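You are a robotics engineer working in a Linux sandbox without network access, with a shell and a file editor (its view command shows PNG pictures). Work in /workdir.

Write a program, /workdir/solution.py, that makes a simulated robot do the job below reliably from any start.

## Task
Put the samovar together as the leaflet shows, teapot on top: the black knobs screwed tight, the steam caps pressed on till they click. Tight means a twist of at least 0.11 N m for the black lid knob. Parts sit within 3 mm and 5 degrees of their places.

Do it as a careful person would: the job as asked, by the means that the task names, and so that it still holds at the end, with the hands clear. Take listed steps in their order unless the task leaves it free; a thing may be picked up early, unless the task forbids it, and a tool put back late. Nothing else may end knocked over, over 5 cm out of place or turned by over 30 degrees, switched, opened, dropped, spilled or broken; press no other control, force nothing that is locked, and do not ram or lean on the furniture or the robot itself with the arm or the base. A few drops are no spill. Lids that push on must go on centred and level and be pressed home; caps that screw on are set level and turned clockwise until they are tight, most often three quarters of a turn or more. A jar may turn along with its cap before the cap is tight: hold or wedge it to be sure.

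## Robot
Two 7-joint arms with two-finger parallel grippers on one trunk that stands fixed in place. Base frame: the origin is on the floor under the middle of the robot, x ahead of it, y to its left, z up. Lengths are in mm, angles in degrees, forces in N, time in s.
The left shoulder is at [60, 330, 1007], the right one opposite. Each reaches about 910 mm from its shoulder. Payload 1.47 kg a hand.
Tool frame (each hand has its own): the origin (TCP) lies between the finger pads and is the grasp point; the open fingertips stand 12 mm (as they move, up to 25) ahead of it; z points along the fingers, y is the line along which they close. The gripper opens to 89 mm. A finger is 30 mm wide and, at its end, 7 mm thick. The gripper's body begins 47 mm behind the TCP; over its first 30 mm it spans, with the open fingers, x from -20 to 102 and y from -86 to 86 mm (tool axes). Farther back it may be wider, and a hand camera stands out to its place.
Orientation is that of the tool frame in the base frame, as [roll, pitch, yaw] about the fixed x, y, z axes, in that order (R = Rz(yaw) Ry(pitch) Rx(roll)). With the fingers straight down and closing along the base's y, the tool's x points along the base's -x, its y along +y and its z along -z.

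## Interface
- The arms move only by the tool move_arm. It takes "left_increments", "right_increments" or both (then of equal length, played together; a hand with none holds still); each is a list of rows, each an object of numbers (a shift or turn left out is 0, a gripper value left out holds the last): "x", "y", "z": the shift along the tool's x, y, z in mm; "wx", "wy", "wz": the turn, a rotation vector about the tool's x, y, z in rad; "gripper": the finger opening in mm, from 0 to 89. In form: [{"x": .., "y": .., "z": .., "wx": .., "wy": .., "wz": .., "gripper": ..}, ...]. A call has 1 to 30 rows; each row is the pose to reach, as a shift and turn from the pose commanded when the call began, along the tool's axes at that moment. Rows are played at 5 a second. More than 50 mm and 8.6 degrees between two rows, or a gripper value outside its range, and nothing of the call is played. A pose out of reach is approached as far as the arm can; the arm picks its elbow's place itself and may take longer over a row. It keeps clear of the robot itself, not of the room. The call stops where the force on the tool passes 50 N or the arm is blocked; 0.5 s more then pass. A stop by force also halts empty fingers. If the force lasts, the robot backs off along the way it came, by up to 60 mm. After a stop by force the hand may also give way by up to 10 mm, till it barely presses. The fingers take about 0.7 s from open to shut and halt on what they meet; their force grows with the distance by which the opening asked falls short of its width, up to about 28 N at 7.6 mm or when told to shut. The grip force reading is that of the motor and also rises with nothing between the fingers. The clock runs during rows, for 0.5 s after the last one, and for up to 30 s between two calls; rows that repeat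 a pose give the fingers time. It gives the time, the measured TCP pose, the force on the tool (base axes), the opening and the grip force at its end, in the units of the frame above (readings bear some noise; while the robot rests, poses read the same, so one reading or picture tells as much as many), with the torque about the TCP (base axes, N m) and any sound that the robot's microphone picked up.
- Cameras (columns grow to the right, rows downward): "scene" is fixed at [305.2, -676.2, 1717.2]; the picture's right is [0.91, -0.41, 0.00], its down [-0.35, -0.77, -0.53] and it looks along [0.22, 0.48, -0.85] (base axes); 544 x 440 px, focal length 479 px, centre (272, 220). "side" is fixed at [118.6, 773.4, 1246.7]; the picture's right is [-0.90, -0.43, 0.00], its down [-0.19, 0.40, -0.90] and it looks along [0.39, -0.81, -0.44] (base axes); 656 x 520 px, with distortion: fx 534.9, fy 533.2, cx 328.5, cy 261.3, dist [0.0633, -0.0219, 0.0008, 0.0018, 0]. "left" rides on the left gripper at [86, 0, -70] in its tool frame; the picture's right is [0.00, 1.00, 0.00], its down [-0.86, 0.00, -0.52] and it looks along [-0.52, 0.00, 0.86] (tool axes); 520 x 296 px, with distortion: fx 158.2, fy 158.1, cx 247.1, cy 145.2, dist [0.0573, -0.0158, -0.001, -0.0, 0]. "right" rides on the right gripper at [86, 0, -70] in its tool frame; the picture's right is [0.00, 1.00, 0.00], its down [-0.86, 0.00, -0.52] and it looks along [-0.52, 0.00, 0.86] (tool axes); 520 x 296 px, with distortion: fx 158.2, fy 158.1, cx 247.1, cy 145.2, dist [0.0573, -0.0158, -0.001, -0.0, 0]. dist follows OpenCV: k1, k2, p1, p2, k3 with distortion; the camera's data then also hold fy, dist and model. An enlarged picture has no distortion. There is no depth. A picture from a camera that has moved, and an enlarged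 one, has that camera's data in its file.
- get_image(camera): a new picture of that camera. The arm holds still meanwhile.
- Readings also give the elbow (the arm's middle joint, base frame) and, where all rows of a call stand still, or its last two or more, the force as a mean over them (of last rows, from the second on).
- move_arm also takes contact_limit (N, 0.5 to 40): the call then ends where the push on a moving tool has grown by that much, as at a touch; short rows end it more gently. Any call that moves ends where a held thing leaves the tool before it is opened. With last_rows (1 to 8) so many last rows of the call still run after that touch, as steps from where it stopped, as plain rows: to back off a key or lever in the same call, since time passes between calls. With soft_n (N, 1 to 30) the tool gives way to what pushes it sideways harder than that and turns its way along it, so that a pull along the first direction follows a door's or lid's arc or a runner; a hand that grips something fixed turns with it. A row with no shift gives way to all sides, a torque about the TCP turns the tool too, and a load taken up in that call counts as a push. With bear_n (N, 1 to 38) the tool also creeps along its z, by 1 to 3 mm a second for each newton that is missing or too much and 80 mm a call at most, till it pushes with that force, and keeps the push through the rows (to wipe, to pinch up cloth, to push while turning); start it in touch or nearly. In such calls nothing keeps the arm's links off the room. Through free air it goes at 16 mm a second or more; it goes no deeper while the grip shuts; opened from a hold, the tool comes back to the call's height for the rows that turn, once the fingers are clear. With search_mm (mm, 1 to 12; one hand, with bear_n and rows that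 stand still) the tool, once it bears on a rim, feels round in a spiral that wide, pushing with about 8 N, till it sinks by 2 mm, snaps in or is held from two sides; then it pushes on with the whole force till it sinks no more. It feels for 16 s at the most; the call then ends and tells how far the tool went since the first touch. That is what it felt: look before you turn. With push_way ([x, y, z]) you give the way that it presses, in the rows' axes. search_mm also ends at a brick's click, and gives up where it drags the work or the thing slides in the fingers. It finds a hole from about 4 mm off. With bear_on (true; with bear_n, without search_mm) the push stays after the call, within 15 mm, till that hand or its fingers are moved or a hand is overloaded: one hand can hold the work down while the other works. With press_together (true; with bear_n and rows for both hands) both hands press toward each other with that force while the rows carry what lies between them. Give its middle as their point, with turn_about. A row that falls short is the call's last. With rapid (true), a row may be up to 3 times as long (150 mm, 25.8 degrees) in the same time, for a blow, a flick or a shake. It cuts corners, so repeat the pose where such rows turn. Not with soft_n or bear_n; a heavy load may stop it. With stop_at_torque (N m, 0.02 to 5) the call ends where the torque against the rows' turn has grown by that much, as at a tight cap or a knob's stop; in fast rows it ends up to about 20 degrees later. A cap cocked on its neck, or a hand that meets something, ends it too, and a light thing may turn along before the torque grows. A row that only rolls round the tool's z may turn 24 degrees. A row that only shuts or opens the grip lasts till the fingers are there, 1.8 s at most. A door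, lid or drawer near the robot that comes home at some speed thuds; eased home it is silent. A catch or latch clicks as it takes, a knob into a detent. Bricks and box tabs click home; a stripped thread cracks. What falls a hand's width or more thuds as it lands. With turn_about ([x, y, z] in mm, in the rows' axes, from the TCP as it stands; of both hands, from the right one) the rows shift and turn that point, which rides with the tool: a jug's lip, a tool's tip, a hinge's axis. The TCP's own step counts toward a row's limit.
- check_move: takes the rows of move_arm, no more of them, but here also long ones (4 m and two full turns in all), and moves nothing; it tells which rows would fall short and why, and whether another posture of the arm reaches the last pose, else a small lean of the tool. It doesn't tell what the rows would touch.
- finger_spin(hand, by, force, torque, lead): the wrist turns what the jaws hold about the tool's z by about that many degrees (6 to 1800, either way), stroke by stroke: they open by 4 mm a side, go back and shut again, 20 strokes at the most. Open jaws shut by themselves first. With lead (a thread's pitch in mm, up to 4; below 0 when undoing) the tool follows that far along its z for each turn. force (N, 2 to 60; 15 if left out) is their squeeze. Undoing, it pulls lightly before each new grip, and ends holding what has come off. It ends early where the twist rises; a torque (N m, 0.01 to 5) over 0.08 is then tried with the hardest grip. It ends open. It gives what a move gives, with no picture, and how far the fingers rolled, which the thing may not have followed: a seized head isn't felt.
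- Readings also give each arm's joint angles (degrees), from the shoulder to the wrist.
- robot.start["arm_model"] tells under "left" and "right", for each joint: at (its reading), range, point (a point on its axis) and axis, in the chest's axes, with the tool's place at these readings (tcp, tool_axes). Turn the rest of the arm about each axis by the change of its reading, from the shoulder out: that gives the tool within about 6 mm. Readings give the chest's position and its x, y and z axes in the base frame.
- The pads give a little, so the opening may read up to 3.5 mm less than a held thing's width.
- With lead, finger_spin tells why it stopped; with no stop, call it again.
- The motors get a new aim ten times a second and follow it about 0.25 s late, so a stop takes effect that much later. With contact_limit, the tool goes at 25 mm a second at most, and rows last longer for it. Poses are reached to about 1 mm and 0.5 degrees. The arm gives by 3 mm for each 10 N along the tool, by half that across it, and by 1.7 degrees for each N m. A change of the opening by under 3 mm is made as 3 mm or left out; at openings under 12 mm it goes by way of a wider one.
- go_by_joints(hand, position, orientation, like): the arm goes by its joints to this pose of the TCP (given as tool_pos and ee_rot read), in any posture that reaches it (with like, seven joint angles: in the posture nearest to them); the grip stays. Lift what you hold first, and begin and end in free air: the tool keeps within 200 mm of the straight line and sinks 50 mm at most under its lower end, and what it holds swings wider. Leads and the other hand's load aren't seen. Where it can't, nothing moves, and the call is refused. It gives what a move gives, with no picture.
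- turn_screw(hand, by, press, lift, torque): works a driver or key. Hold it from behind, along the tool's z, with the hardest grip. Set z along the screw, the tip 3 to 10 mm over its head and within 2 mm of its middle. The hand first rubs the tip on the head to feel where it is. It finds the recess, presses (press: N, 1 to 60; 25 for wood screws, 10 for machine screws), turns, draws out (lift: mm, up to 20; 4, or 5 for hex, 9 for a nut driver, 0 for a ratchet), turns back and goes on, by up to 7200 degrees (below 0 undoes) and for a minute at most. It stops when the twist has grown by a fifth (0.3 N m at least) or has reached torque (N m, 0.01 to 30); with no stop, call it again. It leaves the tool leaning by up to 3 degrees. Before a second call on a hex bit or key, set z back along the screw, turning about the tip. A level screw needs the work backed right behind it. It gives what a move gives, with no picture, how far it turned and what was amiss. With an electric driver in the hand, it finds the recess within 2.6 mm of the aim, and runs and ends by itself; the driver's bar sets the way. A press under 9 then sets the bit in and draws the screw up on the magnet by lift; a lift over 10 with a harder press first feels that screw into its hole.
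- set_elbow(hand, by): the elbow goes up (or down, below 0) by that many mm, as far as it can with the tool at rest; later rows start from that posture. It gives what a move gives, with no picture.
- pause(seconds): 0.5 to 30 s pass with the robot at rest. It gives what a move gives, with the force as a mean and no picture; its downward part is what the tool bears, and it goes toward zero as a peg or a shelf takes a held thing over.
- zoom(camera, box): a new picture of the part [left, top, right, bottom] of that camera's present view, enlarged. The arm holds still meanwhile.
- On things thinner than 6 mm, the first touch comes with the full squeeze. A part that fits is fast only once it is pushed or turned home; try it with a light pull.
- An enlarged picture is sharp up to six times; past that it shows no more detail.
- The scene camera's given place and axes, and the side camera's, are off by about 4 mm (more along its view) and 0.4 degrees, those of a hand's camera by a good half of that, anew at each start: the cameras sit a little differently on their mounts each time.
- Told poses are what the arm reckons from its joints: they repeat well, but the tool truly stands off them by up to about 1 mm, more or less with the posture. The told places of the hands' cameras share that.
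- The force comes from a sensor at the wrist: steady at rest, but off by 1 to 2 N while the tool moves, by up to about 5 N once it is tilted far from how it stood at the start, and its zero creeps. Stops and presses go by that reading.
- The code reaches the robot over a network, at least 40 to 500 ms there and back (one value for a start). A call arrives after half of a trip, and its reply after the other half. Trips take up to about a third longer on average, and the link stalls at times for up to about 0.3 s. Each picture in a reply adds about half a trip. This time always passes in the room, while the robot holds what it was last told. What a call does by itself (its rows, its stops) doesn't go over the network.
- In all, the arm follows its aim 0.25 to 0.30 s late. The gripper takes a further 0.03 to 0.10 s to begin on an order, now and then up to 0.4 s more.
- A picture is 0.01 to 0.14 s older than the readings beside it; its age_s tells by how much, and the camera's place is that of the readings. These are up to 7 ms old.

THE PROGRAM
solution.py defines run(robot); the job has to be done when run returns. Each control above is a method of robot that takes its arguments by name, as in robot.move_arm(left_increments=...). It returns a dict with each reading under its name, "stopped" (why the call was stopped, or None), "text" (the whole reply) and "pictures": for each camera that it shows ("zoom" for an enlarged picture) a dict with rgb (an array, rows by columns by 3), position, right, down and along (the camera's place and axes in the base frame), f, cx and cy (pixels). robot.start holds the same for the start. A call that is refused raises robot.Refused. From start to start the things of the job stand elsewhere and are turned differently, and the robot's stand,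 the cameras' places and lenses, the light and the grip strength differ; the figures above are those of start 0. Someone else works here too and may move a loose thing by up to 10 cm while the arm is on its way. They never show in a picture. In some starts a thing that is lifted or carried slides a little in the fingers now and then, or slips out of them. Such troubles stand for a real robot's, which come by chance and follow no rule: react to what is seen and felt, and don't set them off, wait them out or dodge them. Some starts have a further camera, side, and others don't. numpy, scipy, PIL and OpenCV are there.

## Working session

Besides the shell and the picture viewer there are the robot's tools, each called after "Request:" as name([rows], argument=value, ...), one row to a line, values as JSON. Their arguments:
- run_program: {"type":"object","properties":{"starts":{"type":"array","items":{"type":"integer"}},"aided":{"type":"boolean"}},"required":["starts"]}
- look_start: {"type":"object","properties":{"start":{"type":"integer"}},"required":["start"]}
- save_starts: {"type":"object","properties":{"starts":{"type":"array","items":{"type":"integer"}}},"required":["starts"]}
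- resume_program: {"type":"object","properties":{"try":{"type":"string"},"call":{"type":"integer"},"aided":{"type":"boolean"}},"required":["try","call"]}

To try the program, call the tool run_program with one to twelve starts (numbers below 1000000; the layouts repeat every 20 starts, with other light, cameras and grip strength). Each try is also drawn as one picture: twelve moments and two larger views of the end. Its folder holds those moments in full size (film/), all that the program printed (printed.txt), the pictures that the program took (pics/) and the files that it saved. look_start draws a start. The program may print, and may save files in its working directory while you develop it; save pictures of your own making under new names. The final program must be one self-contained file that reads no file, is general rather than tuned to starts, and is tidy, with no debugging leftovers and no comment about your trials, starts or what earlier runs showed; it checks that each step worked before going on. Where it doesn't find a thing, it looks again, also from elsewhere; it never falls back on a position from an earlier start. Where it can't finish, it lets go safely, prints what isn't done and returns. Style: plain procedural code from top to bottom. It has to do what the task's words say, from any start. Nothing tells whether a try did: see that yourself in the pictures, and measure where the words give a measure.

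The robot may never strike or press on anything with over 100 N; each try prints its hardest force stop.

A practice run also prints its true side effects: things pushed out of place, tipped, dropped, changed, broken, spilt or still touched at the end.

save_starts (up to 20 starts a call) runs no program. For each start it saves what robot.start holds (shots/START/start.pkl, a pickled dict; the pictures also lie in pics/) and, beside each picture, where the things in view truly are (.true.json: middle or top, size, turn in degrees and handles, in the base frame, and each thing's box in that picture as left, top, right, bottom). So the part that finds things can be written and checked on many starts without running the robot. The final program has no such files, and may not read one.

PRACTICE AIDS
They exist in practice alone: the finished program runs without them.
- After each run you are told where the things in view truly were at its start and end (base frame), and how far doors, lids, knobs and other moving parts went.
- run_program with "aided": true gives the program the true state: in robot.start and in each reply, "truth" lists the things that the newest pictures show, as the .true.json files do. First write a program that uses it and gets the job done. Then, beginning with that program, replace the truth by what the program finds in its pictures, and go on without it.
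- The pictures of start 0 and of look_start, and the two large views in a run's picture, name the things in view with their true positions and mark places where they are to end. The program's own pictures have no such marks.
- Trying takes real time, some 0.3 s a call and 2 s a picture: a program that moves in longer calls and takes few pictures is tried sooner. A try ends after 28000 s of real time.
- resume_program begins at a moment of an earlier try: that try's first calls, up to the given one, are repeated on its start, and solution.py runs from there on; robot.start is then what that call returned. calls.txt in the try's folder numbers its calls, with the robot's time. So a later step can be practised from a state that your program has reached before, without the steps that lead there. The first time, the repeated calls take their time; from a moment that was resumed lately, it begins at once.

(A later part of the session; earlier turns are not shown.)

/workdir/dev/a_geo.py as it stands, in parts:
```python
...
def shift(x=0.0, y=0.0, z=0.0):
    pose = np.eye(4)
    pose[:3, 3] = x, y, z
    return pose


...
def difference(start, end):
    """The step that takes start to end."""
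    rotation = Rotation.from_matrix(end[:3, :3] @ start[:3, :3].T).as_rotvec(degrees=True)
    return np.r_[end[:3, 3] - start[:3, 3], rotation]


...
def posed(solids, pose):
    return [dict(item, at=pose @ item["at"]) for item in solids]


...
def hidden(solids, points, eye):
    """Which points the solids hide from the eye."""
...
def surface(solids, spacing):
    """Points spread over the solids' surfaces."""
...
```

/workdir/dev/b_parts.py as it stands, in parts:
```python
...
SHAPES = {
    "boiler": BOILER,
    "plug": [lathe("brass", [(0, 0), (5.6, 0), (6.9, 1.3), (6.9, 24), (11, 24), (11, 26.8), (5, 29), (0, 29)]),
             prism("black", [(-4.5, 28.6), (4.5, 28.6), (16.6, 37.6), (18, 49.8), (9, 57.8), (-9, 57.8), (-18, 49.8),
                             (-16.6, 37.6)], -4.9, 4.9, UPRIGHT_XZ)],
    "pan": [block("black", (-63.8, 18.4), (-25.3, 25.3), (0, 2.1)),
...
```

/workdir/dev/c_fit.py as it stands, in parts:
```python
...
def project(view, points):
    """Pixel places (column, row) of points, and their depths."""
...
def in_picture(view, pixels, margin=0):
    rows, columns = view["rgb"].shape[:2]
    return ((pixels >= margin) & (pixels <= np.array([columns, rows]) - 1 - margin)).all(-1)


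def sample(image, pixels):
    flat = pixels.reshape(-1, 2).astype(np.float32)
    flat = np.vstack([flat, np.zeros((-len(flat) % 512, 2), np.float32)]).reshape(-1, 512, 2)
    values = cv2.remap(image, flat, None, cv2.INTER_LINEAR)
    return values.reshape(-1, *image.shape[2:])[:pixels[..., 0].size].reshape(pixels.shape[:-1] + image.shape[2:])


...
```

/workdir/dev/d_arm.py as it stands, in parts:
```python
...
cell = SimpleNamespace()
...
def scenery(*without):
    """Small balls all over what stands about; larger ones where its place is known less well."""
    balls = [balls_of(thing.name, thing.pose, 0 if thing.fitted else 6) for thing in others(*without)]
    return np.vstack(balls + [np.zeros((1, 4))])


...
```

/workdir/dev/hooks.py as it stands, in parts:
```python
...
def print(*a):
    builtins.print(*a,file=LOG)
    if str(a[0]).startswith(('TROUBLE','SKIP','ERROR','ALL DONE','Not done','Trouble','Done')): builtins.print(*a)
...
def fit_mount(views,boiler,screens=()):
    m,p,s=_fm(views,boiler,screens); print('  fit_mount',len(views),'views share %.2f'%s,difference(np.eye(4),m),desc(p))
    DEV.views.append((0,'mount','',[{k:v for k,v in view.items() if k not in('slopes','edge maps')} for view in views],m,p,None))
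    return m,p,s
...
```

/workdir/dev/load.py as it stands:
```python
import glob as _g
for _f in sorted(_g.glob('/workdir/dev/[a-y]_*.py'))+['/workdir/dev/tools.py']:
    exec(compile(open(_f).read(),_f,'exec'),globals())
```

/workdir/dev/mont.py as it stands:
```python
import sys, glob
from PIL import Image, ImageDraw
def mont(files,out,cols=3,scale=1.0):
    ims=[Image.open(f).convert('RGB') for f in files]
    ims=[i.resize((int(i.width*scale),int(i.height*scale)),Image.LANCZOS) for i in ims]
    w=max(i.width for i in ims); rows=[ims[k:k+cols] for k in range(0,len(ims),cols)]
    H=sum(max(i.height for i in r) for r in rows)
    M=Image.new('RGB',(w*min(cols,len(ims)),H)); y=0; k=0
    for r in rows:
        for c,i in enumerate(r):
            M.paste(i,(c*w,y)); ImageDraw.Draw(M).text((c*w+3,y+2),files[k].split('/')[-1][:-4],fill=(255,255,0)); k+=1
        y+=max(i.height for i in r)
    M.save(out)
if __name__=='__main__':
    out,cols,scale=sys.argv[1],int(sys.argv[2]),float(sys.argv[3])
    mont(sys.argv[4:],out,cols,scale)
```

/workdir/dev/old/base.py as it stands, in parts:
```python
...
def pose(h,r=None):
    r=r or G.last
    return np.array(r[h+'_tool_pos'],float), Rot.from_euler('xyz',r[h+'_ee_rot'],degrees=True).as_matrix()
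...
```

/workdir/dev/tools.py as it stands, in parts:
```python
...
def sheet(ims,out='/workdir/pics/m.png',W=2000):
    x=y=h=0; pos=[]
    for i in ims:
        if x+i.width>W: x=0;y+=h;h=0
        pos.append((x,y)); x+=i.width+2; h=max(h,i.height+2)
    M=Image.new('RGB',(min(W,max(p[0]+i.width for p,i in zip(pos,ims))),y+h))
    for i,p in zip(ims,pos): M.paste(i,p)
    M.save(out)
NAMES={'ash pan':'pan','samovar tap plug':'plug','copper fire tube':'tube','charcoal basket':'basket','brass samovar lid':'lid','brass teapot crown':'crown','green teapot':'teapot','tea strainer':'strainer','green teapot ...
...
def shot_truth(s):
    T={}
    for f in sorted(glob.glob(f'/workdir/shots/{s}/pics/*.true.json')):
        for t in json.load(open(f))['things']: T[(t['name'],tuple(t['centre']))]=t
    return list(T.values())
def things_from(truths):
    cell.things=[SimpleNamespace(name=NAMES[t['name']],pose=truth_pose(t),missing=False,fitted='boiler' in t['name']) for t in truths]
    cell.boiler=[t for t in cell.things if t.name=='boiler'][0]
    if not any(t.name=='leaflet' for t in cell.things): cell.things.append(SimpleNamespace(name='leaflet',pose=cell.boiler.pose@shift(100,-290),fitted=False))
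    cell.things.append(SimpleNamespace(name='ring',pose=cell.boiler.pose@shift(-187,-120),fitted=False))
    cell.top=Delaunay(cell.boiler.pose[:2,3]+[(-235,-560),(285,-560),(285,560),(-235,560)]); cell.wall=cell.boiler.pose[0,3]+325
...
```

View /workdir/pics/m.png

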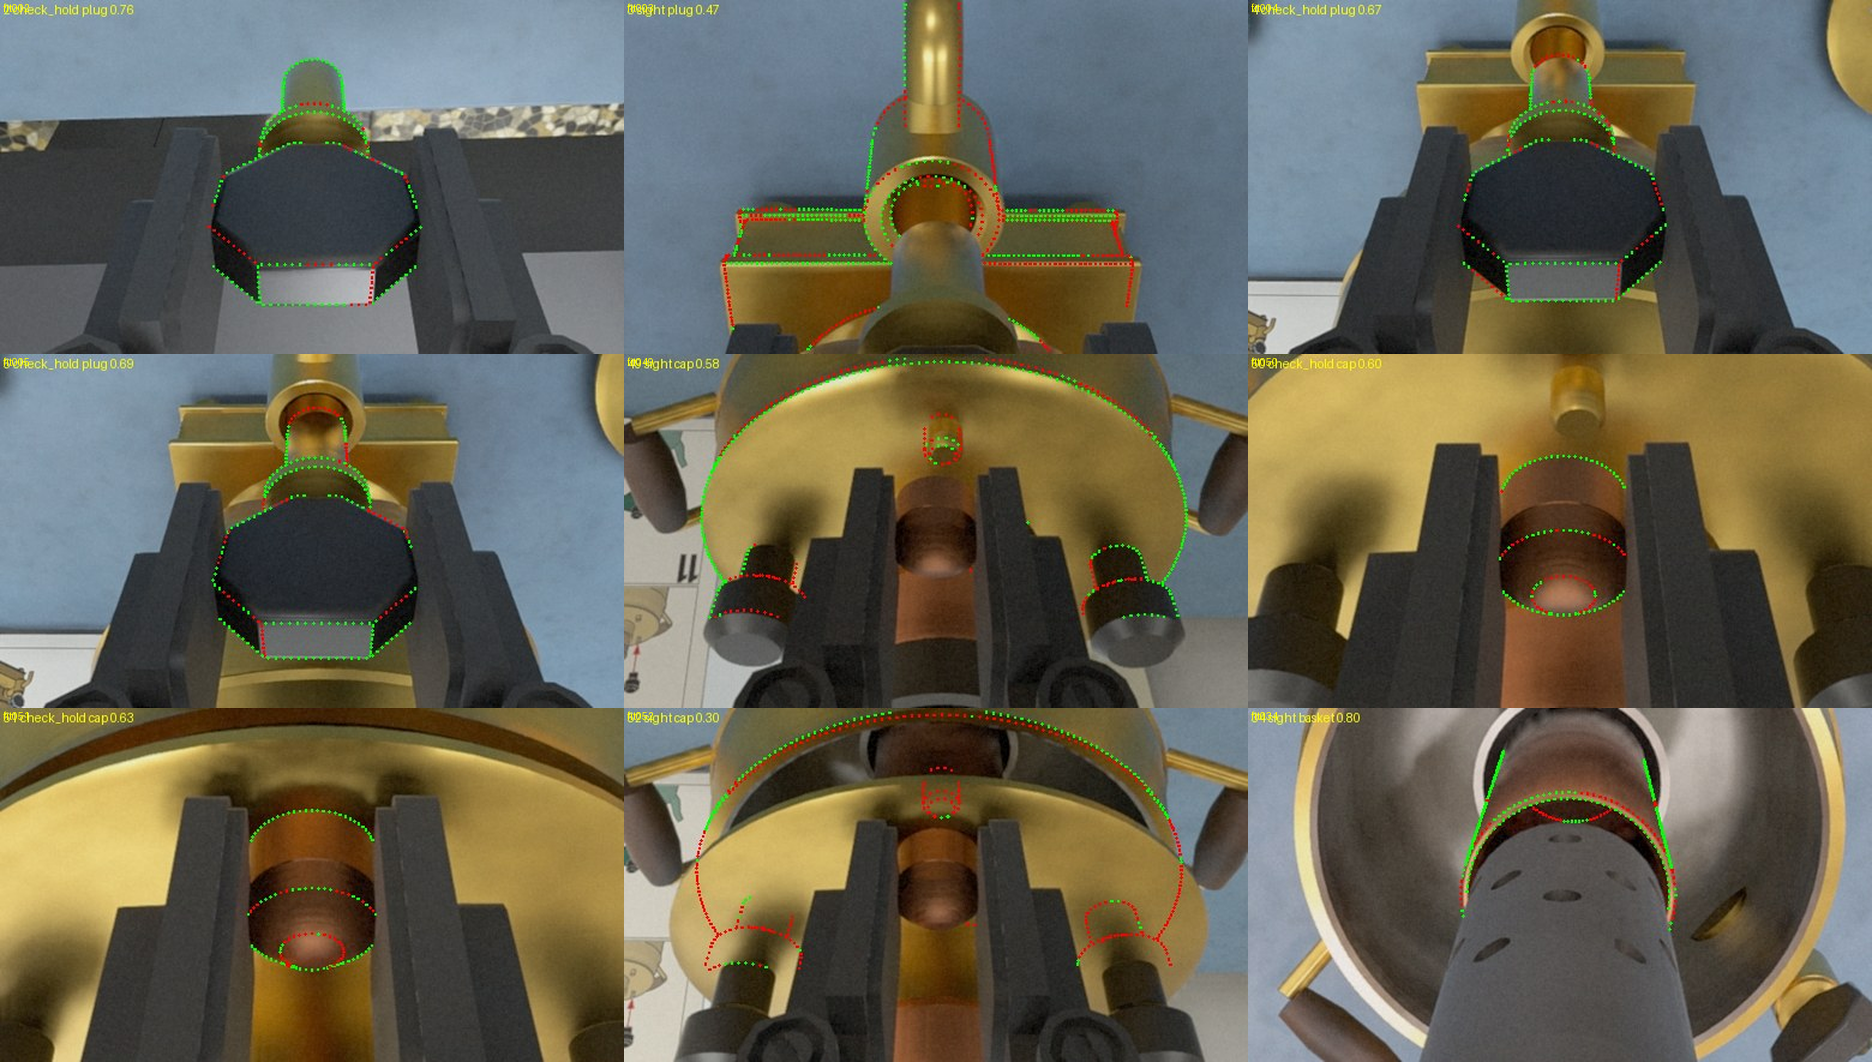

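```bash
cd /workdir; f(){ sed -n "/$2/,\$p" runs/018_start$1/log.txt | grep -v "n1 {} p" | cut -c1-${4:-165} | head -$3; }; f 21 "STEP 8" 10; echo; f 23 "STEP 6" 5;  echo; f 23 "STEP 9" 17; echo; f 25 "STEP 10" 14; echo; f 26 "STEP 3" 9 250; grep -h "TROUBLE\|refound" runs/018_start2[56]/log.txt runs/018_start31/log.txt | cut -c1-100; grep -h "STEP" runs/018_start26/log.txt | cut -c1-130
```

```text
STEP 8 cap left [383.1 290.6 769.9 | az -7.0 lean 8.0] [495.0 -60.5 948.9 | az -179.5 lean 8.0] real 1281
  fit47 #349 locate cap share 0.81 d[-0.4   0.47 -0.02  0.    0.    0.  ] -> [379.6 291.5 740.0 | az -7.0 lean 0.0]
    #351 t859 move_arm left n2 {'contact_limit': 3} p[382.6, 290.7, 770.2] F[0.6, 0.1, 0.4] T[-0.04, 0.11, 0.0] o30.4 g0.2  
  fit48 #354 check_hold cap share 0.68 d[-0.16  0.02  0.29 -0.17 -0.29 -0.12] -> [379.2 291.3 769.8 | az -7.1 lean 0.3]
  fit49 #357 sight cap share 0.58 d[ 0.62  1.57 -0.39  0.    0.    0.61] -> [546.7 -58.4 923.1 | az 0.6 lean 0.0]
  fit50 #358 check_hold cap share 0.60 d[-0.48  0.06  0.45 -0.06 -0.35  0.06] -> [497.2 -60.7 942.6 | az -179.4 lean 0.4]
    #360 t876 move_arm left n3 {'contact_limit': 4} p[496.0, -59.2, 954.0] F[0.0, 0.0, -1.4] T[-0.02, 0.04, 0.0] o15.5 g28.1 stopped in row 3 (left hand): touch {'he
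  fit51 #361 check_hold cap share 0.63 d[-0.51 -0.07  0.16 -0.04  2.68 -0.01] -> [498.1 -59.1 924.7 | az -179.0 lean 2.8]
   shortfall 6.1 (0, 0) 4
  fit52 #363 sight cap share 0.30 d[ 0.46  0.37 -0.35  0.    0.   -0.71] -> [547.2 -58.1 923.1 | az -0.7 lean 0.0]

STEP 6 knob left [571.3 197.9 779.2 | az 113.0 lean 8.0] [494.2 -107.6 956.5 | az -89.7 lean 8.0] real 763
  fit49 #276 locate knob share 0.07 d[16.23 -3.13  0.01  0.    0.    0.  ] -> [589.2 190.9 740.0 | az 113.0 lean 0.0]
TROUBLE it is not where it was
  == state 6t0 at call 276
    #277 t507 pause left n0 {'seconds': 1} p[572.5, 196.2, 813.9] F[0.24, -0.96, 0.18] T[0.13, 0.05, 0.0] o38.4 g0.1  

STEP 9 crown left [621.0 290.0 790.7 | az 11.0 lean 0.0] [495.1 -55.5 987.6 | az 0.6 lean 0.0] real 955
  fit67 #354 locate crown share 0.89 d[ 0.01 -0.89  0.3   0.    0.    0.  ] -> [621.0 289.1 740.3 | az 11.0 lean 0.0]
    #356 t629 move_arm left n2 {'contact_limit': 3} p[621.3, 289.0, 791.1] F[0.6, -0.9, 0.1] T[0.14, 0.09, 0.02] o88.7 g0.0  
  fit68 #359 check_hold crown share 0.86 d[ 0.41  0.11  0.28  0.01 -0.13 -0.  ] -> [621.5 288.5 770.3 | az 11.0 lean 0.2]
  fit69 #362 sight crown share 0.78 d[ 0.28 -0.49 -0.23  0.    0.    0.  ] -> [495.4 -56.0 961.6 | az 0.0 lean 0.0]
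  fit70 #364 check_hold crown share 0.81 d[-0.12  0.07  0.03 -0.    0.05 -0.  ] -> [495.5 -55.8 981.0 | az 0.6 lean 0.1]
    #366 t644 move_arm left n5 {'contact_limit': 4} p[495.1, -56.5, 989.3] F[0.4, -1.1, 0.0] T[0.16, 0.04, 0.01] o82.5 g27.9 stopped in row 5 (left hand): touch 
  fit71 #367 check_hold crown share 0.83 d[-0.07 -0.07  0.06 -0.05  0.09 -0.  ] -> [495.2 -56.5 938.6 | az 0.6 lean 0.1]
   shortfall 2.0 (0, 0) 4
    #368 t646 move_arm left n1 {'contact_limit': 8} p[495.1, -56.6, 989.3] F[0.5, -0.7, 0.6] T[0.19, 0.08, 0.02] o82.5 g27.7 stopped in row 1 (left hand): touch 
  fit72 #369 check_hold crown share 0.83 d[-0.02  0.03  0.06  0.02  0.05 -0.  ] -> [495.1 -56.4 938.6 | az 0.6 lean 0.1]
   shortfall 2.0 (0, 0) 8
  fit73 #371 sight crown share 0.81 d[-0.11 -0.26 -0.23  0.    0.    0.  ] -> [495.3 -56.2 961.6 | az 0.0 lean 0.0]
  fit74 #373 check_hold crown share 0.82 d[-0.09  0.02 -0.03  0.01  0.07 -0.  ] -> [495.6 -55.5 980.8 | az 0.5 lean 0.4]
    #375 t653 move_arm left n5 {'contact_limit': 4} p[495.6, -56.6, 989.1] F[0.2, -0.7, 0.2] T[0.1, 0.02, 0.02] o82.5 g27.7 stopped in row 5 (left hand): touch 
  fit75 #376 check_hold crown share 0.82 d[ 0.02 -0.03  0.04 -0.01  0.02 -0.  ] -> [495.7 -56.5 938.4 | az 0.5 lean 0.2]
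   shortfall 1.8 (0, 0) 4

STEP 10 teapot right [409.8 -323.4 817.8 | az 63.0 lean 8.0] [544.5 -12.2 1051.0 | az 59.9 lean 8.0] real 1237
  fit62 #413 locate teapot share 0.77 d[-0.05 -0.58 -0.04  0.    0.    0.27] -> [411.0 -321.6 740.0 | az 93.3 lean 0.0]
    #415 t807 move_arm right n2 {'contact_limit': 3} p[410.1, -324.1, 817.9] F[-0.1, 0.1, 0.2] T[0.0, 0.01, -0.04] o71.2 g0.0  
  fit63 #418 check_hold teapot share 0.78 d[-0.24 -0.74 -0.49 -0.34  0.2  -0.06] -> [410.7 -322.4 769.4 | az 93.3 lean 0.5]
  fit64 #420 sight teapot share 0.82 d[ 0.39 -0.11  0.08  0.    0.    0.  ] -> [546.2 -10.1 982.3 | az 0.0 lean 0.0]
  fit65 #421 check_hold teapot share 0.76 d[ 0.61  0.78  0.59  0.54 -0.53 -0.18] -> [547.0 -9.4 1002.5 | az 89.6 lean 1.0]
    #423 t819 move_arm right n3 {'contact_limit': 4} p[545.7, -12.4, 1053.6] F[0.0, 0.0, -1.7] T[0.0, 0.01, -0.03] o55.6 g27.6 stopped in row 3 (right hand): touch 
  fit66 #424 check_hold teapot share 0.77 d[ 0.48  0.44  0.06  0.32 -0.35 -0.04] -> [547.3 -10.3 975.7 | az 90.1 lean 0.3]
   shortfall 2.4 (0, 0) 4
    #425 t820 move_arm right n2 {'contact_limit': 8} p[545.4, -12.6, 1053.6] F[0.1, 0.0, -1.6] T[-0.01, 0.04, -0.04] o55.6 g27.6 stopped in row 2 (right hand): touch
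  fit67 #426 check_hold teapot share 0.78 d[ 0.04 -0.19  0.14 -0.19 -0.11  0.02] -> [547.3 -10.3 975.8 | az 89.9 lean 0.6]
   shortfall 2.5 (0, 0) 8
  fit68 #428 sight teapot share 0.72 d[-0.12 -0.14  0.08  0.    0.    0.  ] -> [546.1 -10.2 982.3 | az 0.0 lean 0.0]
  fit69 #429 check_hold teapot share 0.76 d[-0.01  0.05 -0.01  0.05  0.05  0.06] -> [546.4 -10.5 1002.0 | az 90.0 lean 0.1]

STEP 3 basket left [467.5 341.1 869.2 | az 100.0 lean 8.0] [544.7 42.2 983.0 | az 0.1 lean 8.0] real 304
  fit19 #124 locate basket share 0.94 d[-0.84  1.08 -0.41  0.    0.    0.  ] -> [466.2 345.1 739.6 | az 100.0 lean 0.0]
    #126 t273 move_arm left n2 {'contact_limit': 3} p[466.5, 342.3, 869.4] F[0.5, 0.3, 0.2] T[-0.04, 0.08, 0.02] o58.5 g0.0  
  fit20 #129 check_hold basket share 0.92 d[ 0.07 -0.25 -0.46 -0.05 -0.06  0.04] -> [466.3 344.4 769.3 | az 100.0 lean 0.1]
    #130 t279 move_arm left n19 {} p[486.0, 261.0, 965.5] F[0.2, 0.3, -0.2] T[-0.02, 0.03, 0.02] o0.0 g16.7 stopped in row 6 (left hand): the held thing left the tool 
TROUBLE the left hand did not arrive: stopped in row 6 (left hand): the held thing left the tool; the commanded pose is now the measured one
  == state 3t0 at call 130
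    #131 t281 pause left n0 {'seconds': 1} p[486.0, 261.0, 965.5] F[0.15, 0.24, -0.09] T[-0.03, 0.03, 0.01] o0.0 g17.1  
     truth basket [324.0, 286.0, 760.0] yaw 37.0 tilt 88 [732.0, 789.0]
TROUBLE it is not where it was
  refound [339.0 467.0 740.0 | az 29.0 lean 0.0]
TROUBLE it does not slide home
TROUBLE the left hand did not arrive: stopped in row 6 (left hand): the held thing left the tool; th
  refound [320.0 283.0 729.0 | az 37.0 lean 0.0]
TROUBLE it is not where it was
  refound [316.0 -382.0 740.0 | az 104.0 lean 0.0]
STEP 0 plug right [508.0 -128.0 799.6 | az 6.0 lean 0.0] [437.9 41.2 874.5 | az -179.9 lean 0.0] real 130
STEP 1 pan right [579.9 -226.0 766.4 | az -89.0 lean 0.0] [565.6 -139.8 765.7 | az -89.9 lean 0.0] real 180
STEP 1 pan right [566.6 -212.4 767.1 | az 90.2 lean 62.0] [545.6 -58.6 780.3 | az 90.1 lean 62.0] real 212
STEP 2 tube left [653.0 217.0 877.7 | az 113.0 lean 0.0] [545.8 39.7 947.0 | az 0.1 lean 0.0] real 251
STEP 3 basket left [467.5 341.1 869.2 | az 100.0 lean 8.0] [544.7 42.2 983.0 | az 0.1 lean 8.0] real 304
```

```bash
cd /workdir; python - <<'E'
import pickle,glob,numpy as np
np.set_printoptions(precision=0,suppress=True,linewidth=200)
for r in sorted(glob.glob('runs/018*')):
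    J=pickle.load(open(r+'/joints.pkl','rb'))
    if not J: continue
    q=np.array([j[5] for j in J]); print(r[5:],'min',q.min(0),'max',q.max(0),'n wound',(abs(q[:,0])>120).sum(),len(q))
for r,a,b in (('22',74,92),('27',150,165)):
    for j in pickle.load(open(f'runs/018_start{r}/joints.pkl','rb')):
        if a<=j[0]<=b: print(j[0],j[2],np.array(j[3]),np.array(j[4]),np.array(j[5]),np.array(j[6]))
E
ls runs/018_start27/film; python dev/mont.py pics/m.png 2 1 runs/018_start27/film/$(ls runs/018_start27/film | tail -1) runs/018_start27/pics/$(ls runs/018_start27/pics | grep scene.png | tail -1)
```

```text
018_start21 min [-110.  -69. -100.   46.  -67.   19. -134.] max [176.  52. 113. 154.  64. 110. 165.] n wound 24 290
018_start22 min [-175.  -71. -157.   52.  -51.   21. -176.] max [ 98.  54. 119. 150.  77. 117. 126.] n wound 3 60
018_start23 min [-160.  -78. -127.   51.  -80.   16. -154.] max [175.  85. 144. 158.  36. 110. 176.] n wound 178 304
018_start24 min [-154.  -66. -105.   50.  -67.   18. -144.] max [161.  61. 144. 159.  72. 106. 136.] n wound 30 334
018_start25 min [-106.  -96. -100.   44.  -74.   18. -146.] max [165.  48. 136. 157.  56. 106. 150.] n wound 11 373
018_start26 min [-154.  -59. -160.   49.  -71.   19. -124.] max [168. 101. 145. 149.  42. 108. 145.] n wound 16 90
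018_start27 min [ -75.  -70. -145.   56.  -40.   21. -158.] max [170.  86.  40. 152.  81. 114. 125.] n wound 10 114
018_start29 min [ -80.  -59.  -62.   46.  -56.   18. -148.] max [ 74.  52.  55. 152.  48. 108. 172.] n wound 0 61
018_start30 min [ -78.  -64.  -66.   50.  -36.   18. -146.] max [118.  46.  53. 151.  35. 106. 134.] n wound 0 70
018_start31 min [-167.  -70. -156.   53.  -75.   18. -167.] max [176.  79. 153. 159.  88. 111. 175.] n wound 49 346
018_start33 min [ -44.  -50. -159.   45.  -34.   18. -158.] max [102.  45.  50. 148.  47. 100. 123.] n wound 0 64
74 right [ 375. -200.  857.] [180.   0. -61.] [-59. -66.  74. 146.  64.  79.  35.] [ -31.  -79. 1138.]
75 right [ 508. -165.  804.] [-180.    0.  -81.] [-88. -68.  94. 120.  73.  76.  55.] [ 103.  -55. 1114.]
77 right [ 508. -163.  788.] [180.   0. -81.] [-88. -69.  96. 120.  74.  74.  55.] [ 104.  -54. 1108.]
78 right [ 508. -163.  766.] [180.   0. -81.] [-89. -71.  99. 121.  77.  73.  54.] [ 108.  -50. 1097.]
79 right [ 508. -163.  766.] [-180.    0.  -81.] [-89. -71.  99. 121.  77.  73.  54.] [ 107.  -50. 1097.]
80 right [ 507. -163.  796.] [180.   0. -81.] [-88. -68.  95. 120.  74.  75.  55.] [ 102.  -54. 1110.]
82 right [ 414. -380.  788.] [180.  -0. -90.] [-96. -64.  89. 145.  74.  69.  32.] [ 139.  -74. 1136.]
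84 right [ 415. -380.  774.] [180.  -0. -91.] [-97. -64.  92. 145.  76.  67.  32.] [ 144.  -74. 1133.]
85 right [ 415. -380.  766.] [-180.   -0.  -91.] [-98. -64.  94. 145.  77.  66.  31.] [ 148.  -75. 1132.]
86 right [ 415. -380.  766.] [-180.   -0.  -91.] [-98. -64.  94. 145.  77.  66.  31.] [ 148.  -75. 1132.]
87 right [ 414. -380.  813.] [-180.   -0.  -91.] [-94. -62.  85. 145.  69.  70.  34.] [ 130.  -77. 1147.]
88 right [ 417. -438.  850.] [-142.  -13.   21.] [-152.  -26.  113.  125.   48.   86.  -91.] [ 211. -306. 1263.]
89 right [ 414. -471.  810.] [-180.  -62.   89.] [-175.  -55.  119.  109.   65.  117. -176.] [ 317. -354. 1155.]
90 right [ 414. -471.  811.] [-180.  -62.   89.] [-175.  -55.  119.  110.   65.  117. -176.] [ 317. -354. 1155.]
151 left [ 443.   -9. 1086.] [-180.   -8.    0.] [ 110.   57. -111.   92.   54.   99.    6.] [  27.   92. 1182.]
152 left [444.  -9. 984.] [-180.   -8.    0.] [ 114.   65. -105.  107.   61.   88.    2.] [   1.   73. 1145.]
153 left [444.  -9. 984.] [-180.   -8.    0.] [ 114.   65. -105.  107.   61.   88.    2.] [   1.   73. 1145.]
154 left [ 438.   -9. 1027.] [-180.   -8.    0.] [ 114.   61. -109.  103.   57.   92.    4.] [   4.   82. 1162.]
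156 left [ 355.  468. 1081.] [179.  -1. 100.] [  76.   58. -135.  123.   38.  101.   33.] [ 150.  116. 1193.]
157 left [ 250.  519. 1100.] [180.  -0. 130.] [  65.   60. -145.  127.   31.  105.   44.] [ 184.  132. 1191.]
158 right [ 359. -308.  991.] [-180.    0.    8.] [-25. -38.  24. 144.  15.  73. -19.] [ -61. -249. 1267.]
159 right [256. -64. 882.] [-180.    0.  146.] [  22.  -24.   32.  152.   16.   50. -105.] [ -21. -332. 1293.]
160 right [213.  55. 850.] [ 180.    0. -172.] [  30.   -0.   38.  139.    1.   41. -120.] [  77. -282. 1300.]
161 right [213.  54. 850.] [ 180.    0. -172.] [  30.   -1.   38.  139.    1.   41. -120.] [  77. -283. 1300.]
164 right [212.  54. 869.] [ 180.    0. -172.] [  30.   -4.   38.  138.    3.   45. -122.] [  64. -290. 1302.]
00_0s.png
01_22s.png
02_46s.png
03_68s.png
04_86s.png
05_106s.png
06_139s.png
07_169s.png
08_206s.png
09_247s.png
10_313s.png
11_346s.png
```

View /workdir/pics/m.png

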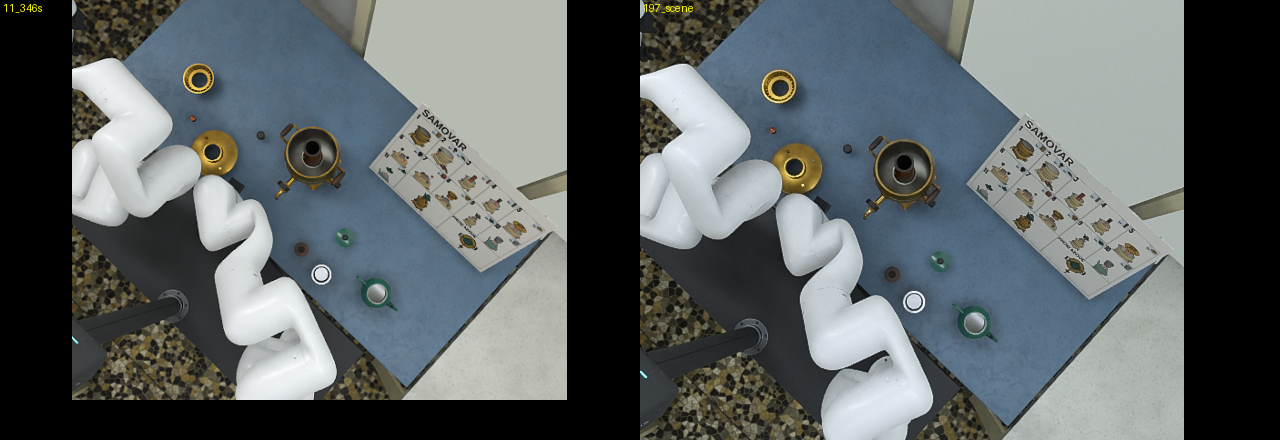

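```bash
cd /workdir; grep -h "#360 " runs/018_start21/log.txt | cut -c100-400; for s in 23 24 25 31; do sed -n '/STEP 7/,/STEP 9/p' runs/018_start$s/log.txt | grep "limit': [428]\|shortfall\|heard" | sed 's/move_arm//; s/stopped in row//; s/(.* hand): touch//' | cut -c1-170; done; grep -h -B1 "sight knob" runs/018*/log.txt | grep turned | cut -c1-130;  grep -h -B3 "sight knob" runs/018*/log.txt | grep -c turned; grep -c "stop_at" runs/018*/log.txt
```

```text
2, 0.04, 0.0] o15.5 g28.1 stopped in row 3 (left hand): touch {'heard': 'snap'}
    #327 t575  left n3 {'contact_limit': 4} p[538.1, -54.7, 949.9] F[0.4, -1.1, 1.0] T[0.14, 0.06, 0.03] o15.6 g27.5  3  
   shortfall 2.7 (0, 0) 4
    #328 t577  left n8 {'contact_limit': 24} p[538.8, -55.3, 947.1] F[-0.2, 1.9, 13.8] T[0.18, 0.07, 0.02] o15.6 g27.9  {'heard': 'snap'}
   heard snap
    #345 t608  left n3 {'contact_limit': 4} p[444.1, -56.4, 949.7] F[0.3, -0.9, 1.4] T[0.18, 0.04, 0.03] o16.0 g28.0  3  
   shortfall 2.1 (0, 0) 4
    #346 t610  left n8 {'contact_limit': 24} p[444.0, -55.9, 946.6] F[-0.7, 3.9, 13.8] T[0.25, 0.03, 0.03] o16.0 g27.5  {'heard': 'snap'}
   heard snap
    #324 t603  left n3 {'contact_limit': 4} p[596.5, 89.8, 949.8] F[-0.1, -0.8, 0.7] T[0.13, -0.03, -0.01] o16.0 g27.9  3  
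   shortfall 1.8 (0, 0) 4
    #326 t606  left n8 {'contact_limit': 24} p[596.8, 89.9, 948.3] F[-1.5, -0.1, 14.5] T[0.1, 0.13, -0.01] o16.0 g28.0  {'heard': 'snap'}
   heard snap
    #347 t648  right n3 {'contact_limit': 4} p[495.6, 89.9, 949.7] F[0.1, 0.0, 0.7] T[0.01, 0.01, 0.01] o16.0 g27.7  3  
   shortfall 2.2 (0, 0) 4
    #348 t650  right n8 {'contact_limit': 24} p[495.3, 89.2, 948.5] F[0.0, -1.0, 14.4] T[-0.07, -0.02, 0.02] o16.0 g28.0  {'heard': 'snap'}
   heard snap
    #359 t701  right n3 {'contact_limit': 4} p[589.1, -11.7, 948.8] F[0.5, -0.1, -1.1] T[0.02, 0.02, -0.05] o16.1 g28.0  3  {'heard': 'snap'}
   shortfall 1.3 (0, 0) 4
    #361 t703  right n7 {'contact_limit': 24} p[590.3, -11.6, 948.3] F[-7.3, -2.1, 13.0] T[-0.15, 0.14, -0.05] o16.1 g27.4  
   heard snap
    #385 t748  left n3 {'contact_limit': 4} p[495.8, -7.3, 949.9] F[0.0, 0.6, 0.6] T[-0.1, -0.03, -0.01] o16.1 g27.8  3  
   shortfall 2.2 (0, 0) 4
    #386 t751  left n8 {'contact_limit': 24} p[496.0, -7.5, 946.9] F[-3.4, 4.8, 14.2] T[-0.01, 0.01, 0.01] o16.1 g27.2  {'heard': 'snap'}
   heard snap
    #347 t757  left n3 {'contact_limit': 4} p[494.6, -57.7, 948.6] F[0.0, 0.1, 1.4] T[-0.01, 0.0, -0.01] o15.5 g27.8  3  {'head pan, tilt': [0.0, 58.9]}
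   shortfall 2.1 (0, 0) 4
    #348 t759  left n8 {'contact_limit': 24} p[495.0, -57.5, 945.8] F[-4.9, 1.7, 14.1] T[0.03, 0.15, -0.04] o15.5 g28.0  {'head pan, tilt': [0.0, 58.9], 'heard': 'snap'}
   heard snap
    #366 t800  left n3 {'contact_limit': 4} p[394.9, -58.0, 951.3] F[0.3, -0.1, 0.8] T[0.0, 0.0, 0.0] o15.5 g27.4  3  {'head pan, tilt': [0.0, 58.9]}
   shortfall 1.4 (0, 0) 4
    #368 t803  left n7 {'contact_limit': 24} p[395.4, -58.0, 950.1] F[-6.7, 4.0, 18.7] T[0.1, 0.13, 0.02] o15.5 g27.5  {'head pan, tilt': [0.0, 58.9], 'heard': 'snap'}
   heard snap
16
runs/018_start20/log.txt:0
runs/018_start21/log.txt:2
runs/018_start22/log.txt:0
runs/018_start23/log.txt:1
runs/018_start24/log.txt:2
runs/018_start25/log.txt:4
runs/018_start26/log.txt:0
runs/018_start27/log.txt:0
runs/018_start29/log.txt:0
runs/018_start30/log.txt:0
runs/018_start31/log.txt:28
runs/018_start33/log.txt:0
```

```bash
cd /workdir; cat > test/cal.py <<'E'
exec(open('dev/load.py').read())
for r in sys.argv[1:]:
    V=pickle.load(open(f'runs/{r}/views.pkl','rb')); s=int(r.split('start')[1])%20; things_from(shot_truth(s))
    for v in V:
        if v[1]=='mount':
            for off in ((0,0,0),(4,-3,0)):
                t=time.time(); m,p,sh=fit_mount(v[3],shift(*off)@cell.boiler.pose); print(r,'%.2f'%sh,difference(np.eye(4),m),difference(cell.boiler.pose,p)[[0,1,2,5]],'%.1fs'%(time.time()-t),end=' | ')
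            print()
E
OMP_NUM_THREADS=1 python test/cal.py 018_start30 018_start23 018_start21
```

```text
018_start30 0.80 [ 1.37 -1.88  1.96 -0.02  0.16  0.1 ] [ 0.02  0.57 -0.15  0.07] 4.2s | 018_start30 0.80 [ 1.37 -1.88  1.96 -0.02  0.16  0.1 ] [ 0.02  0.57 -0.15  0.07] 3.2s | 
018_start30 0.68 [-0.64 -1.93  7.42 -0.05  0.17  0.27] [ 0.69  0.23  0.02 -0.12] 3.9s | 018_start30 0.66 [-0.63 -1.92  7.28 -0.07  0.17  0.24] [ 0.71  0.22 -0.04 -0.12] 3.1s | 
018_start23 0.77 [-0.96 -0.81 -0.15  0.08 -0.1   0.33] [-0.44  1.17  0.7  -0.15] 3.6s | 018_start23 0.77 [-0.98 -0.81 -0.14  0.08 -0.1   0.33] [-0.44  1.17  0.69 -0.16] 3.0s | 
018_start23 0.80 [ 2.54 -0.83  5.58 -0.11 -0.11 -0.16] [-0.15 -0.28 -0.72  0.12] 3.8s | 018_start23 0.80 [ 2.54 -0.83  5.58 -0.12 -0.11 -0.15] [-0.15 -0.28 -0.72  0.11] 3.1s | 
018_start21 0.79 [-0.93 -0.02  2.71  0.21  0.04  0.15] [ 0.61 -0.26  0.63  0.  ] 3.8s | 018_start21 0.79 [-0.91 -0.01  2.7   0.21  0.04  0.15] [ 0.61 -0.26  0.64  0.01] 3.6s | 
018_start21 0.78 [ 0.45  0.42  2.97  0.21 -0.08  0.17] [0.24 1.33 1.06 0.15] 4.2s | 018_start21 0.78 [ 0.43  0.4   2.98  0.21 -0.07  0.17] [0.24 1.32 1.05 0.15] 3.6s | 
```

```bash
cd /workdir; cat > test/sdata.py <<'E'
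exec(open('dev/load.py').read())
def survey_data(r):
    d=pickle.load(open(f'runs/{r}/survey.pkl','rb')); views,st=d[0],d[-1]
    T={}
    for v in views:
        for t in v[3]:
            if t['name'] in NAMES: T[(t['name'],tuple(t['centre']))]=t
    return views,st,list(T.values())
RUNS=[r[5:-11] for r in sorted(glob.glob('runs/*/survey.pkl'))]
E
cat > test/cstat.py <<'E'
exec(open('test/sdata.py').read())
import collections
S=collections.defaultdict(list)
M=np.array([[1/3,1,-.5],[1/3,0,1],[1/3,-1,-.5]],np.float32)
for r in RUNS:
    views,st,T=survey_data(r); things_from(T); b=cell.boiler.pose[:3,3]
    lf=[t for t in T if 'leaflet' in t['name']]; print(r,len(T),[(np.array(t['centre'])-b,t['yaw'],t['size']) for t in lf])
    for v,h,_,_ in views:
        F=np.log(cv2.GaussianBlur(v['rgb'].astype(np.float32),(0,0),.8)+6)@M
        X,Y=np.meshgrid(np.arange(-260,310,6.),np.arange(-590,590,6.)); P=np.stack([X,Y,X*0],-1).reshape(-1,3)+b
        px,d=project(v,P); P=P[in_picture(v,px,2)]
        alls=[s for t in cell.things for s in posed(SHAPES[t.name],t.pose)]
        near=cKDTree(scenery()[:,:2]).query(P[:,:2])[0]<8
        P=P[~near]; P=P[~hidden(alls,P+[0,0,1],v['camera'][:3,3])]
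        f=sample(F,project(v,P)[0]); ref=np.median(f,0); S['table'].append(f[::5]-ref)
        for t in cell.things:
            if t.name=='leaflet' and not lf: continue
            for s in posed(SHAPES[t.name],t.pose):
                p=surface([s],4 if t.name not in('leaflet','boiler') else 10); px,d=project(v,p); p=p[in_picture(v,px,2)]
                if len(p)<3: continue
                p=p[~hidden(alls,p,v['camera'][:3,3])]
                if len(p): S[s['colour']+' '+t.name].append(sample(F,project(v,p)[0])-ref)
S={k:np.vstack(v) for k,v in S.items()}; pickle.dump(S,open('/tmp/cstat.pkl','wb'))
ims=[]
for k in sorted(S):
    f=S[k]; print(k,len(f),*[np.percentile(f[:,i],[5,25,50,75,95]) for i in range(3)])
    row=[]
    for a,b_,ra,rb in((1,2,(-.8,2.6),(-.5,.7)),(1,0,(-.8,2.6),(-2.2,1))):
        H=np.histogram2d(f[:,b_],f[:,a],(100,170),(rb,ra))[0][::-1]; H=(255*(H/H.max())**.4).astype(np.uint8)
        H=cv2.applyColorMap(H,cv2.COLORMAP_INFERNO)[...,::-1].copy(); H[:,40]=90; H[int(100*rb[1]/(rb[1]-rb[0]))]=90; row.append(H)
    I=Image.fromarray(np.vstack(row)).resize((255,300)); ImageDraw.Draw(I).text((2,2),k); ims.append(I)
sheet(ims,W=1800)
E
python test/cstat.py | cut -c1-170
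```

```text
017_start1 15 [(array([ 199.3, -330. ,  133. ]), -90.0, [420.0, 193.0, 265.0])]
018_start21 15 [(array([ 199.3, -330. ,  133. ]), -90.0, [420.0, 193.0, 265.0])]
018_start22 15 [(array([ 199.3, -330. ,  133. ]), -90.0, [420.0, 193.0, 265.0])]
018_start23 15 [(array([ 199.3, -330. ,  133. ]), -90.0, [420.0, 193.0, 265.0])]
018_start24 15 [(array([ 186.3, -364. ,  133. ]), -91.0, [420.0, 193.0, 265.0])]
018_start25 15 [(array([ 177.3, -331. ,  133. ]), -87.0, [420.0, 193.0, 265.0])]
018_start26 15 [(array([ 198.3, -327. ,  133. ]), -89.0, [420.0, 193.0, 265.0])]
018_start27 15 [(array([ 194.3, -329. ,  133. ]), -91.0, [420.0, 193.0, 265.0])]
018_start29 15 [(array([ 199.3, -330. ,  133. ]), -90.0, [420.0, 193.0, 265.0])]
018_start30 15 [(array([ 197.3, -217. ,  133. ]), -91.0, [420.0, 193.0, 265.0])]
018_start31 15 [(array([ 201.3, -350. ,  133. ]), -89.0, [420.0, 193.0, 265.0])]
018_start33 15 [(array([ 186.3, -328. ,  133. ]), -89.0, [420.0, 193.0, 265.0])]
black basket 10804 [-2.53 -2.1  -1.39 -1.01 -0.46] [0.02 0.16 0.36 0.45 0.51] [-0.05 -0.01  0.    0.01  0.05]
black knob 5051 [-1.37 -0.83 -0.63 -0.4  -0.11] [-0.05  0.06  0.18  0.33  0.37] [-0.03 -0.02 -0.01 -0.    0.01]
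black pan 21000 [-1.81 -1.13 -0.8  -0.56 -0.26] [0.   0.09 0.27 0.46 0.67] [-0.02 -0.01 -0.    0.01  0.07]
black plug 2324 [-1.11 -0.81 -0.54 -0.27  0.  ] [0.02 0.1  0.27 0.36 0.95] [-0.03 -0.02 -0.01  0.    0.15]
black teapot lid 1415 [-1.15 -0.82 -0.57 -0.37 -0.08] [-0.03  0.1   0.2   0.31  0.36] [-0.02  0.02  0.1   0.18  0.26]
brass boiler 20102 [-1.06 -0.79 -0.58 -0.27  0.35] [0.29 0.56 0.9  1.21 1.56] [-0.    0.04  0.13  0.22  0.32]
brass crown 22144 [-1.13 -0.73 -0.4  -0.11  0.39] [0.11 0.69 1.16 1.48 1.85] [-0.    0.1   0.22  0.29  0.4 ]
brass lid 33412 [-0.9  -0.31 -0.08  0.16  0.6 ] [0.37 0.9  1.29 1.41 1.66] [0.01 0.16 0.26 0.28 0.35]
brass pan 5361 [-1.28 -0.87 -0.48 -0.16  0.1 ] [0.05 0.36 0.82 1.08 1.39] [-0.    0.03  0.12  0.2   0.29]
brass plug 1224 [-0.98 -0.67 -0.41 -0.2   0.06] [0.03 0.16 0.45 0.8  1.13] [-0.01  0.01  0.06  0.14  0.23]
brown boiler 667 [-1.22 -0.87 -0.65 -0.44 -0.19] [0.   0.25 0.8  1.29 1.72] [-0.07 -0.01  0.02  0.2   0.32]
brown ring 5326 [-1.5  -0.59 -0.23 -0.07  0.07] [-0.    0.02  0.08  0.48  0.62] [-0.08 -0.05 -0.01 -0.    0.  ]
copper cap 2832 [-0.9  -0.37 -0.22 -0.08  0.11] [0.07 0.42 0.97 1.21 1.35] [-0.11 -0.09 -0.06 -0.04 -0.01]
copper tube 18852 [-2.22 -1.52 -0.92 -0.66 -0.22] [0.03 0.36 0.79 1.18 1.63] [-0.32 -0.14 -0.08 -0.06 -0.01]
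green teapot 20158 [-0.76 -0.55 -0.38 -0.14  0.19] [-0.39 -0.18 -0.03  0.3   0.43] [0.   0.04 0.18 0.31 0.43]
green teapot lid 5260 [-0.63 -0.39 -0.29 -0.18 -0.  ] [-0.11 -0.04  0.01  0.07  0.18] [0.02 0.11 0.19 0.26 0.32]
paper leaflet 27868 [-0.39  0.16  0.4   0.48  0.55] [0.12 0.37 0.39 0.41 0.76] [-0.01 -0.01 -0.01 -0.    0.09]
steel lid 2137 [-0.28  0.02  0.2   0.37  0.57] [0.46 0.6  0.78 1.   1.29] [-0.    0.03  0.09  0.17  0.25]
steel strainer 11653 [-0.57 -0.33 -0.07  0.35  0.62] [-0.07  0.28  0.3   0.31  0.33] [-0.03 -0.02 -0.02 -0.01  0.01]
table 75097 [-0.17 -0.05 -0.    0.05  0.13] [-0.05 -0.02 -0.    0.02  0.07] [-0.01 -0.    0.    0.    0.01]
```

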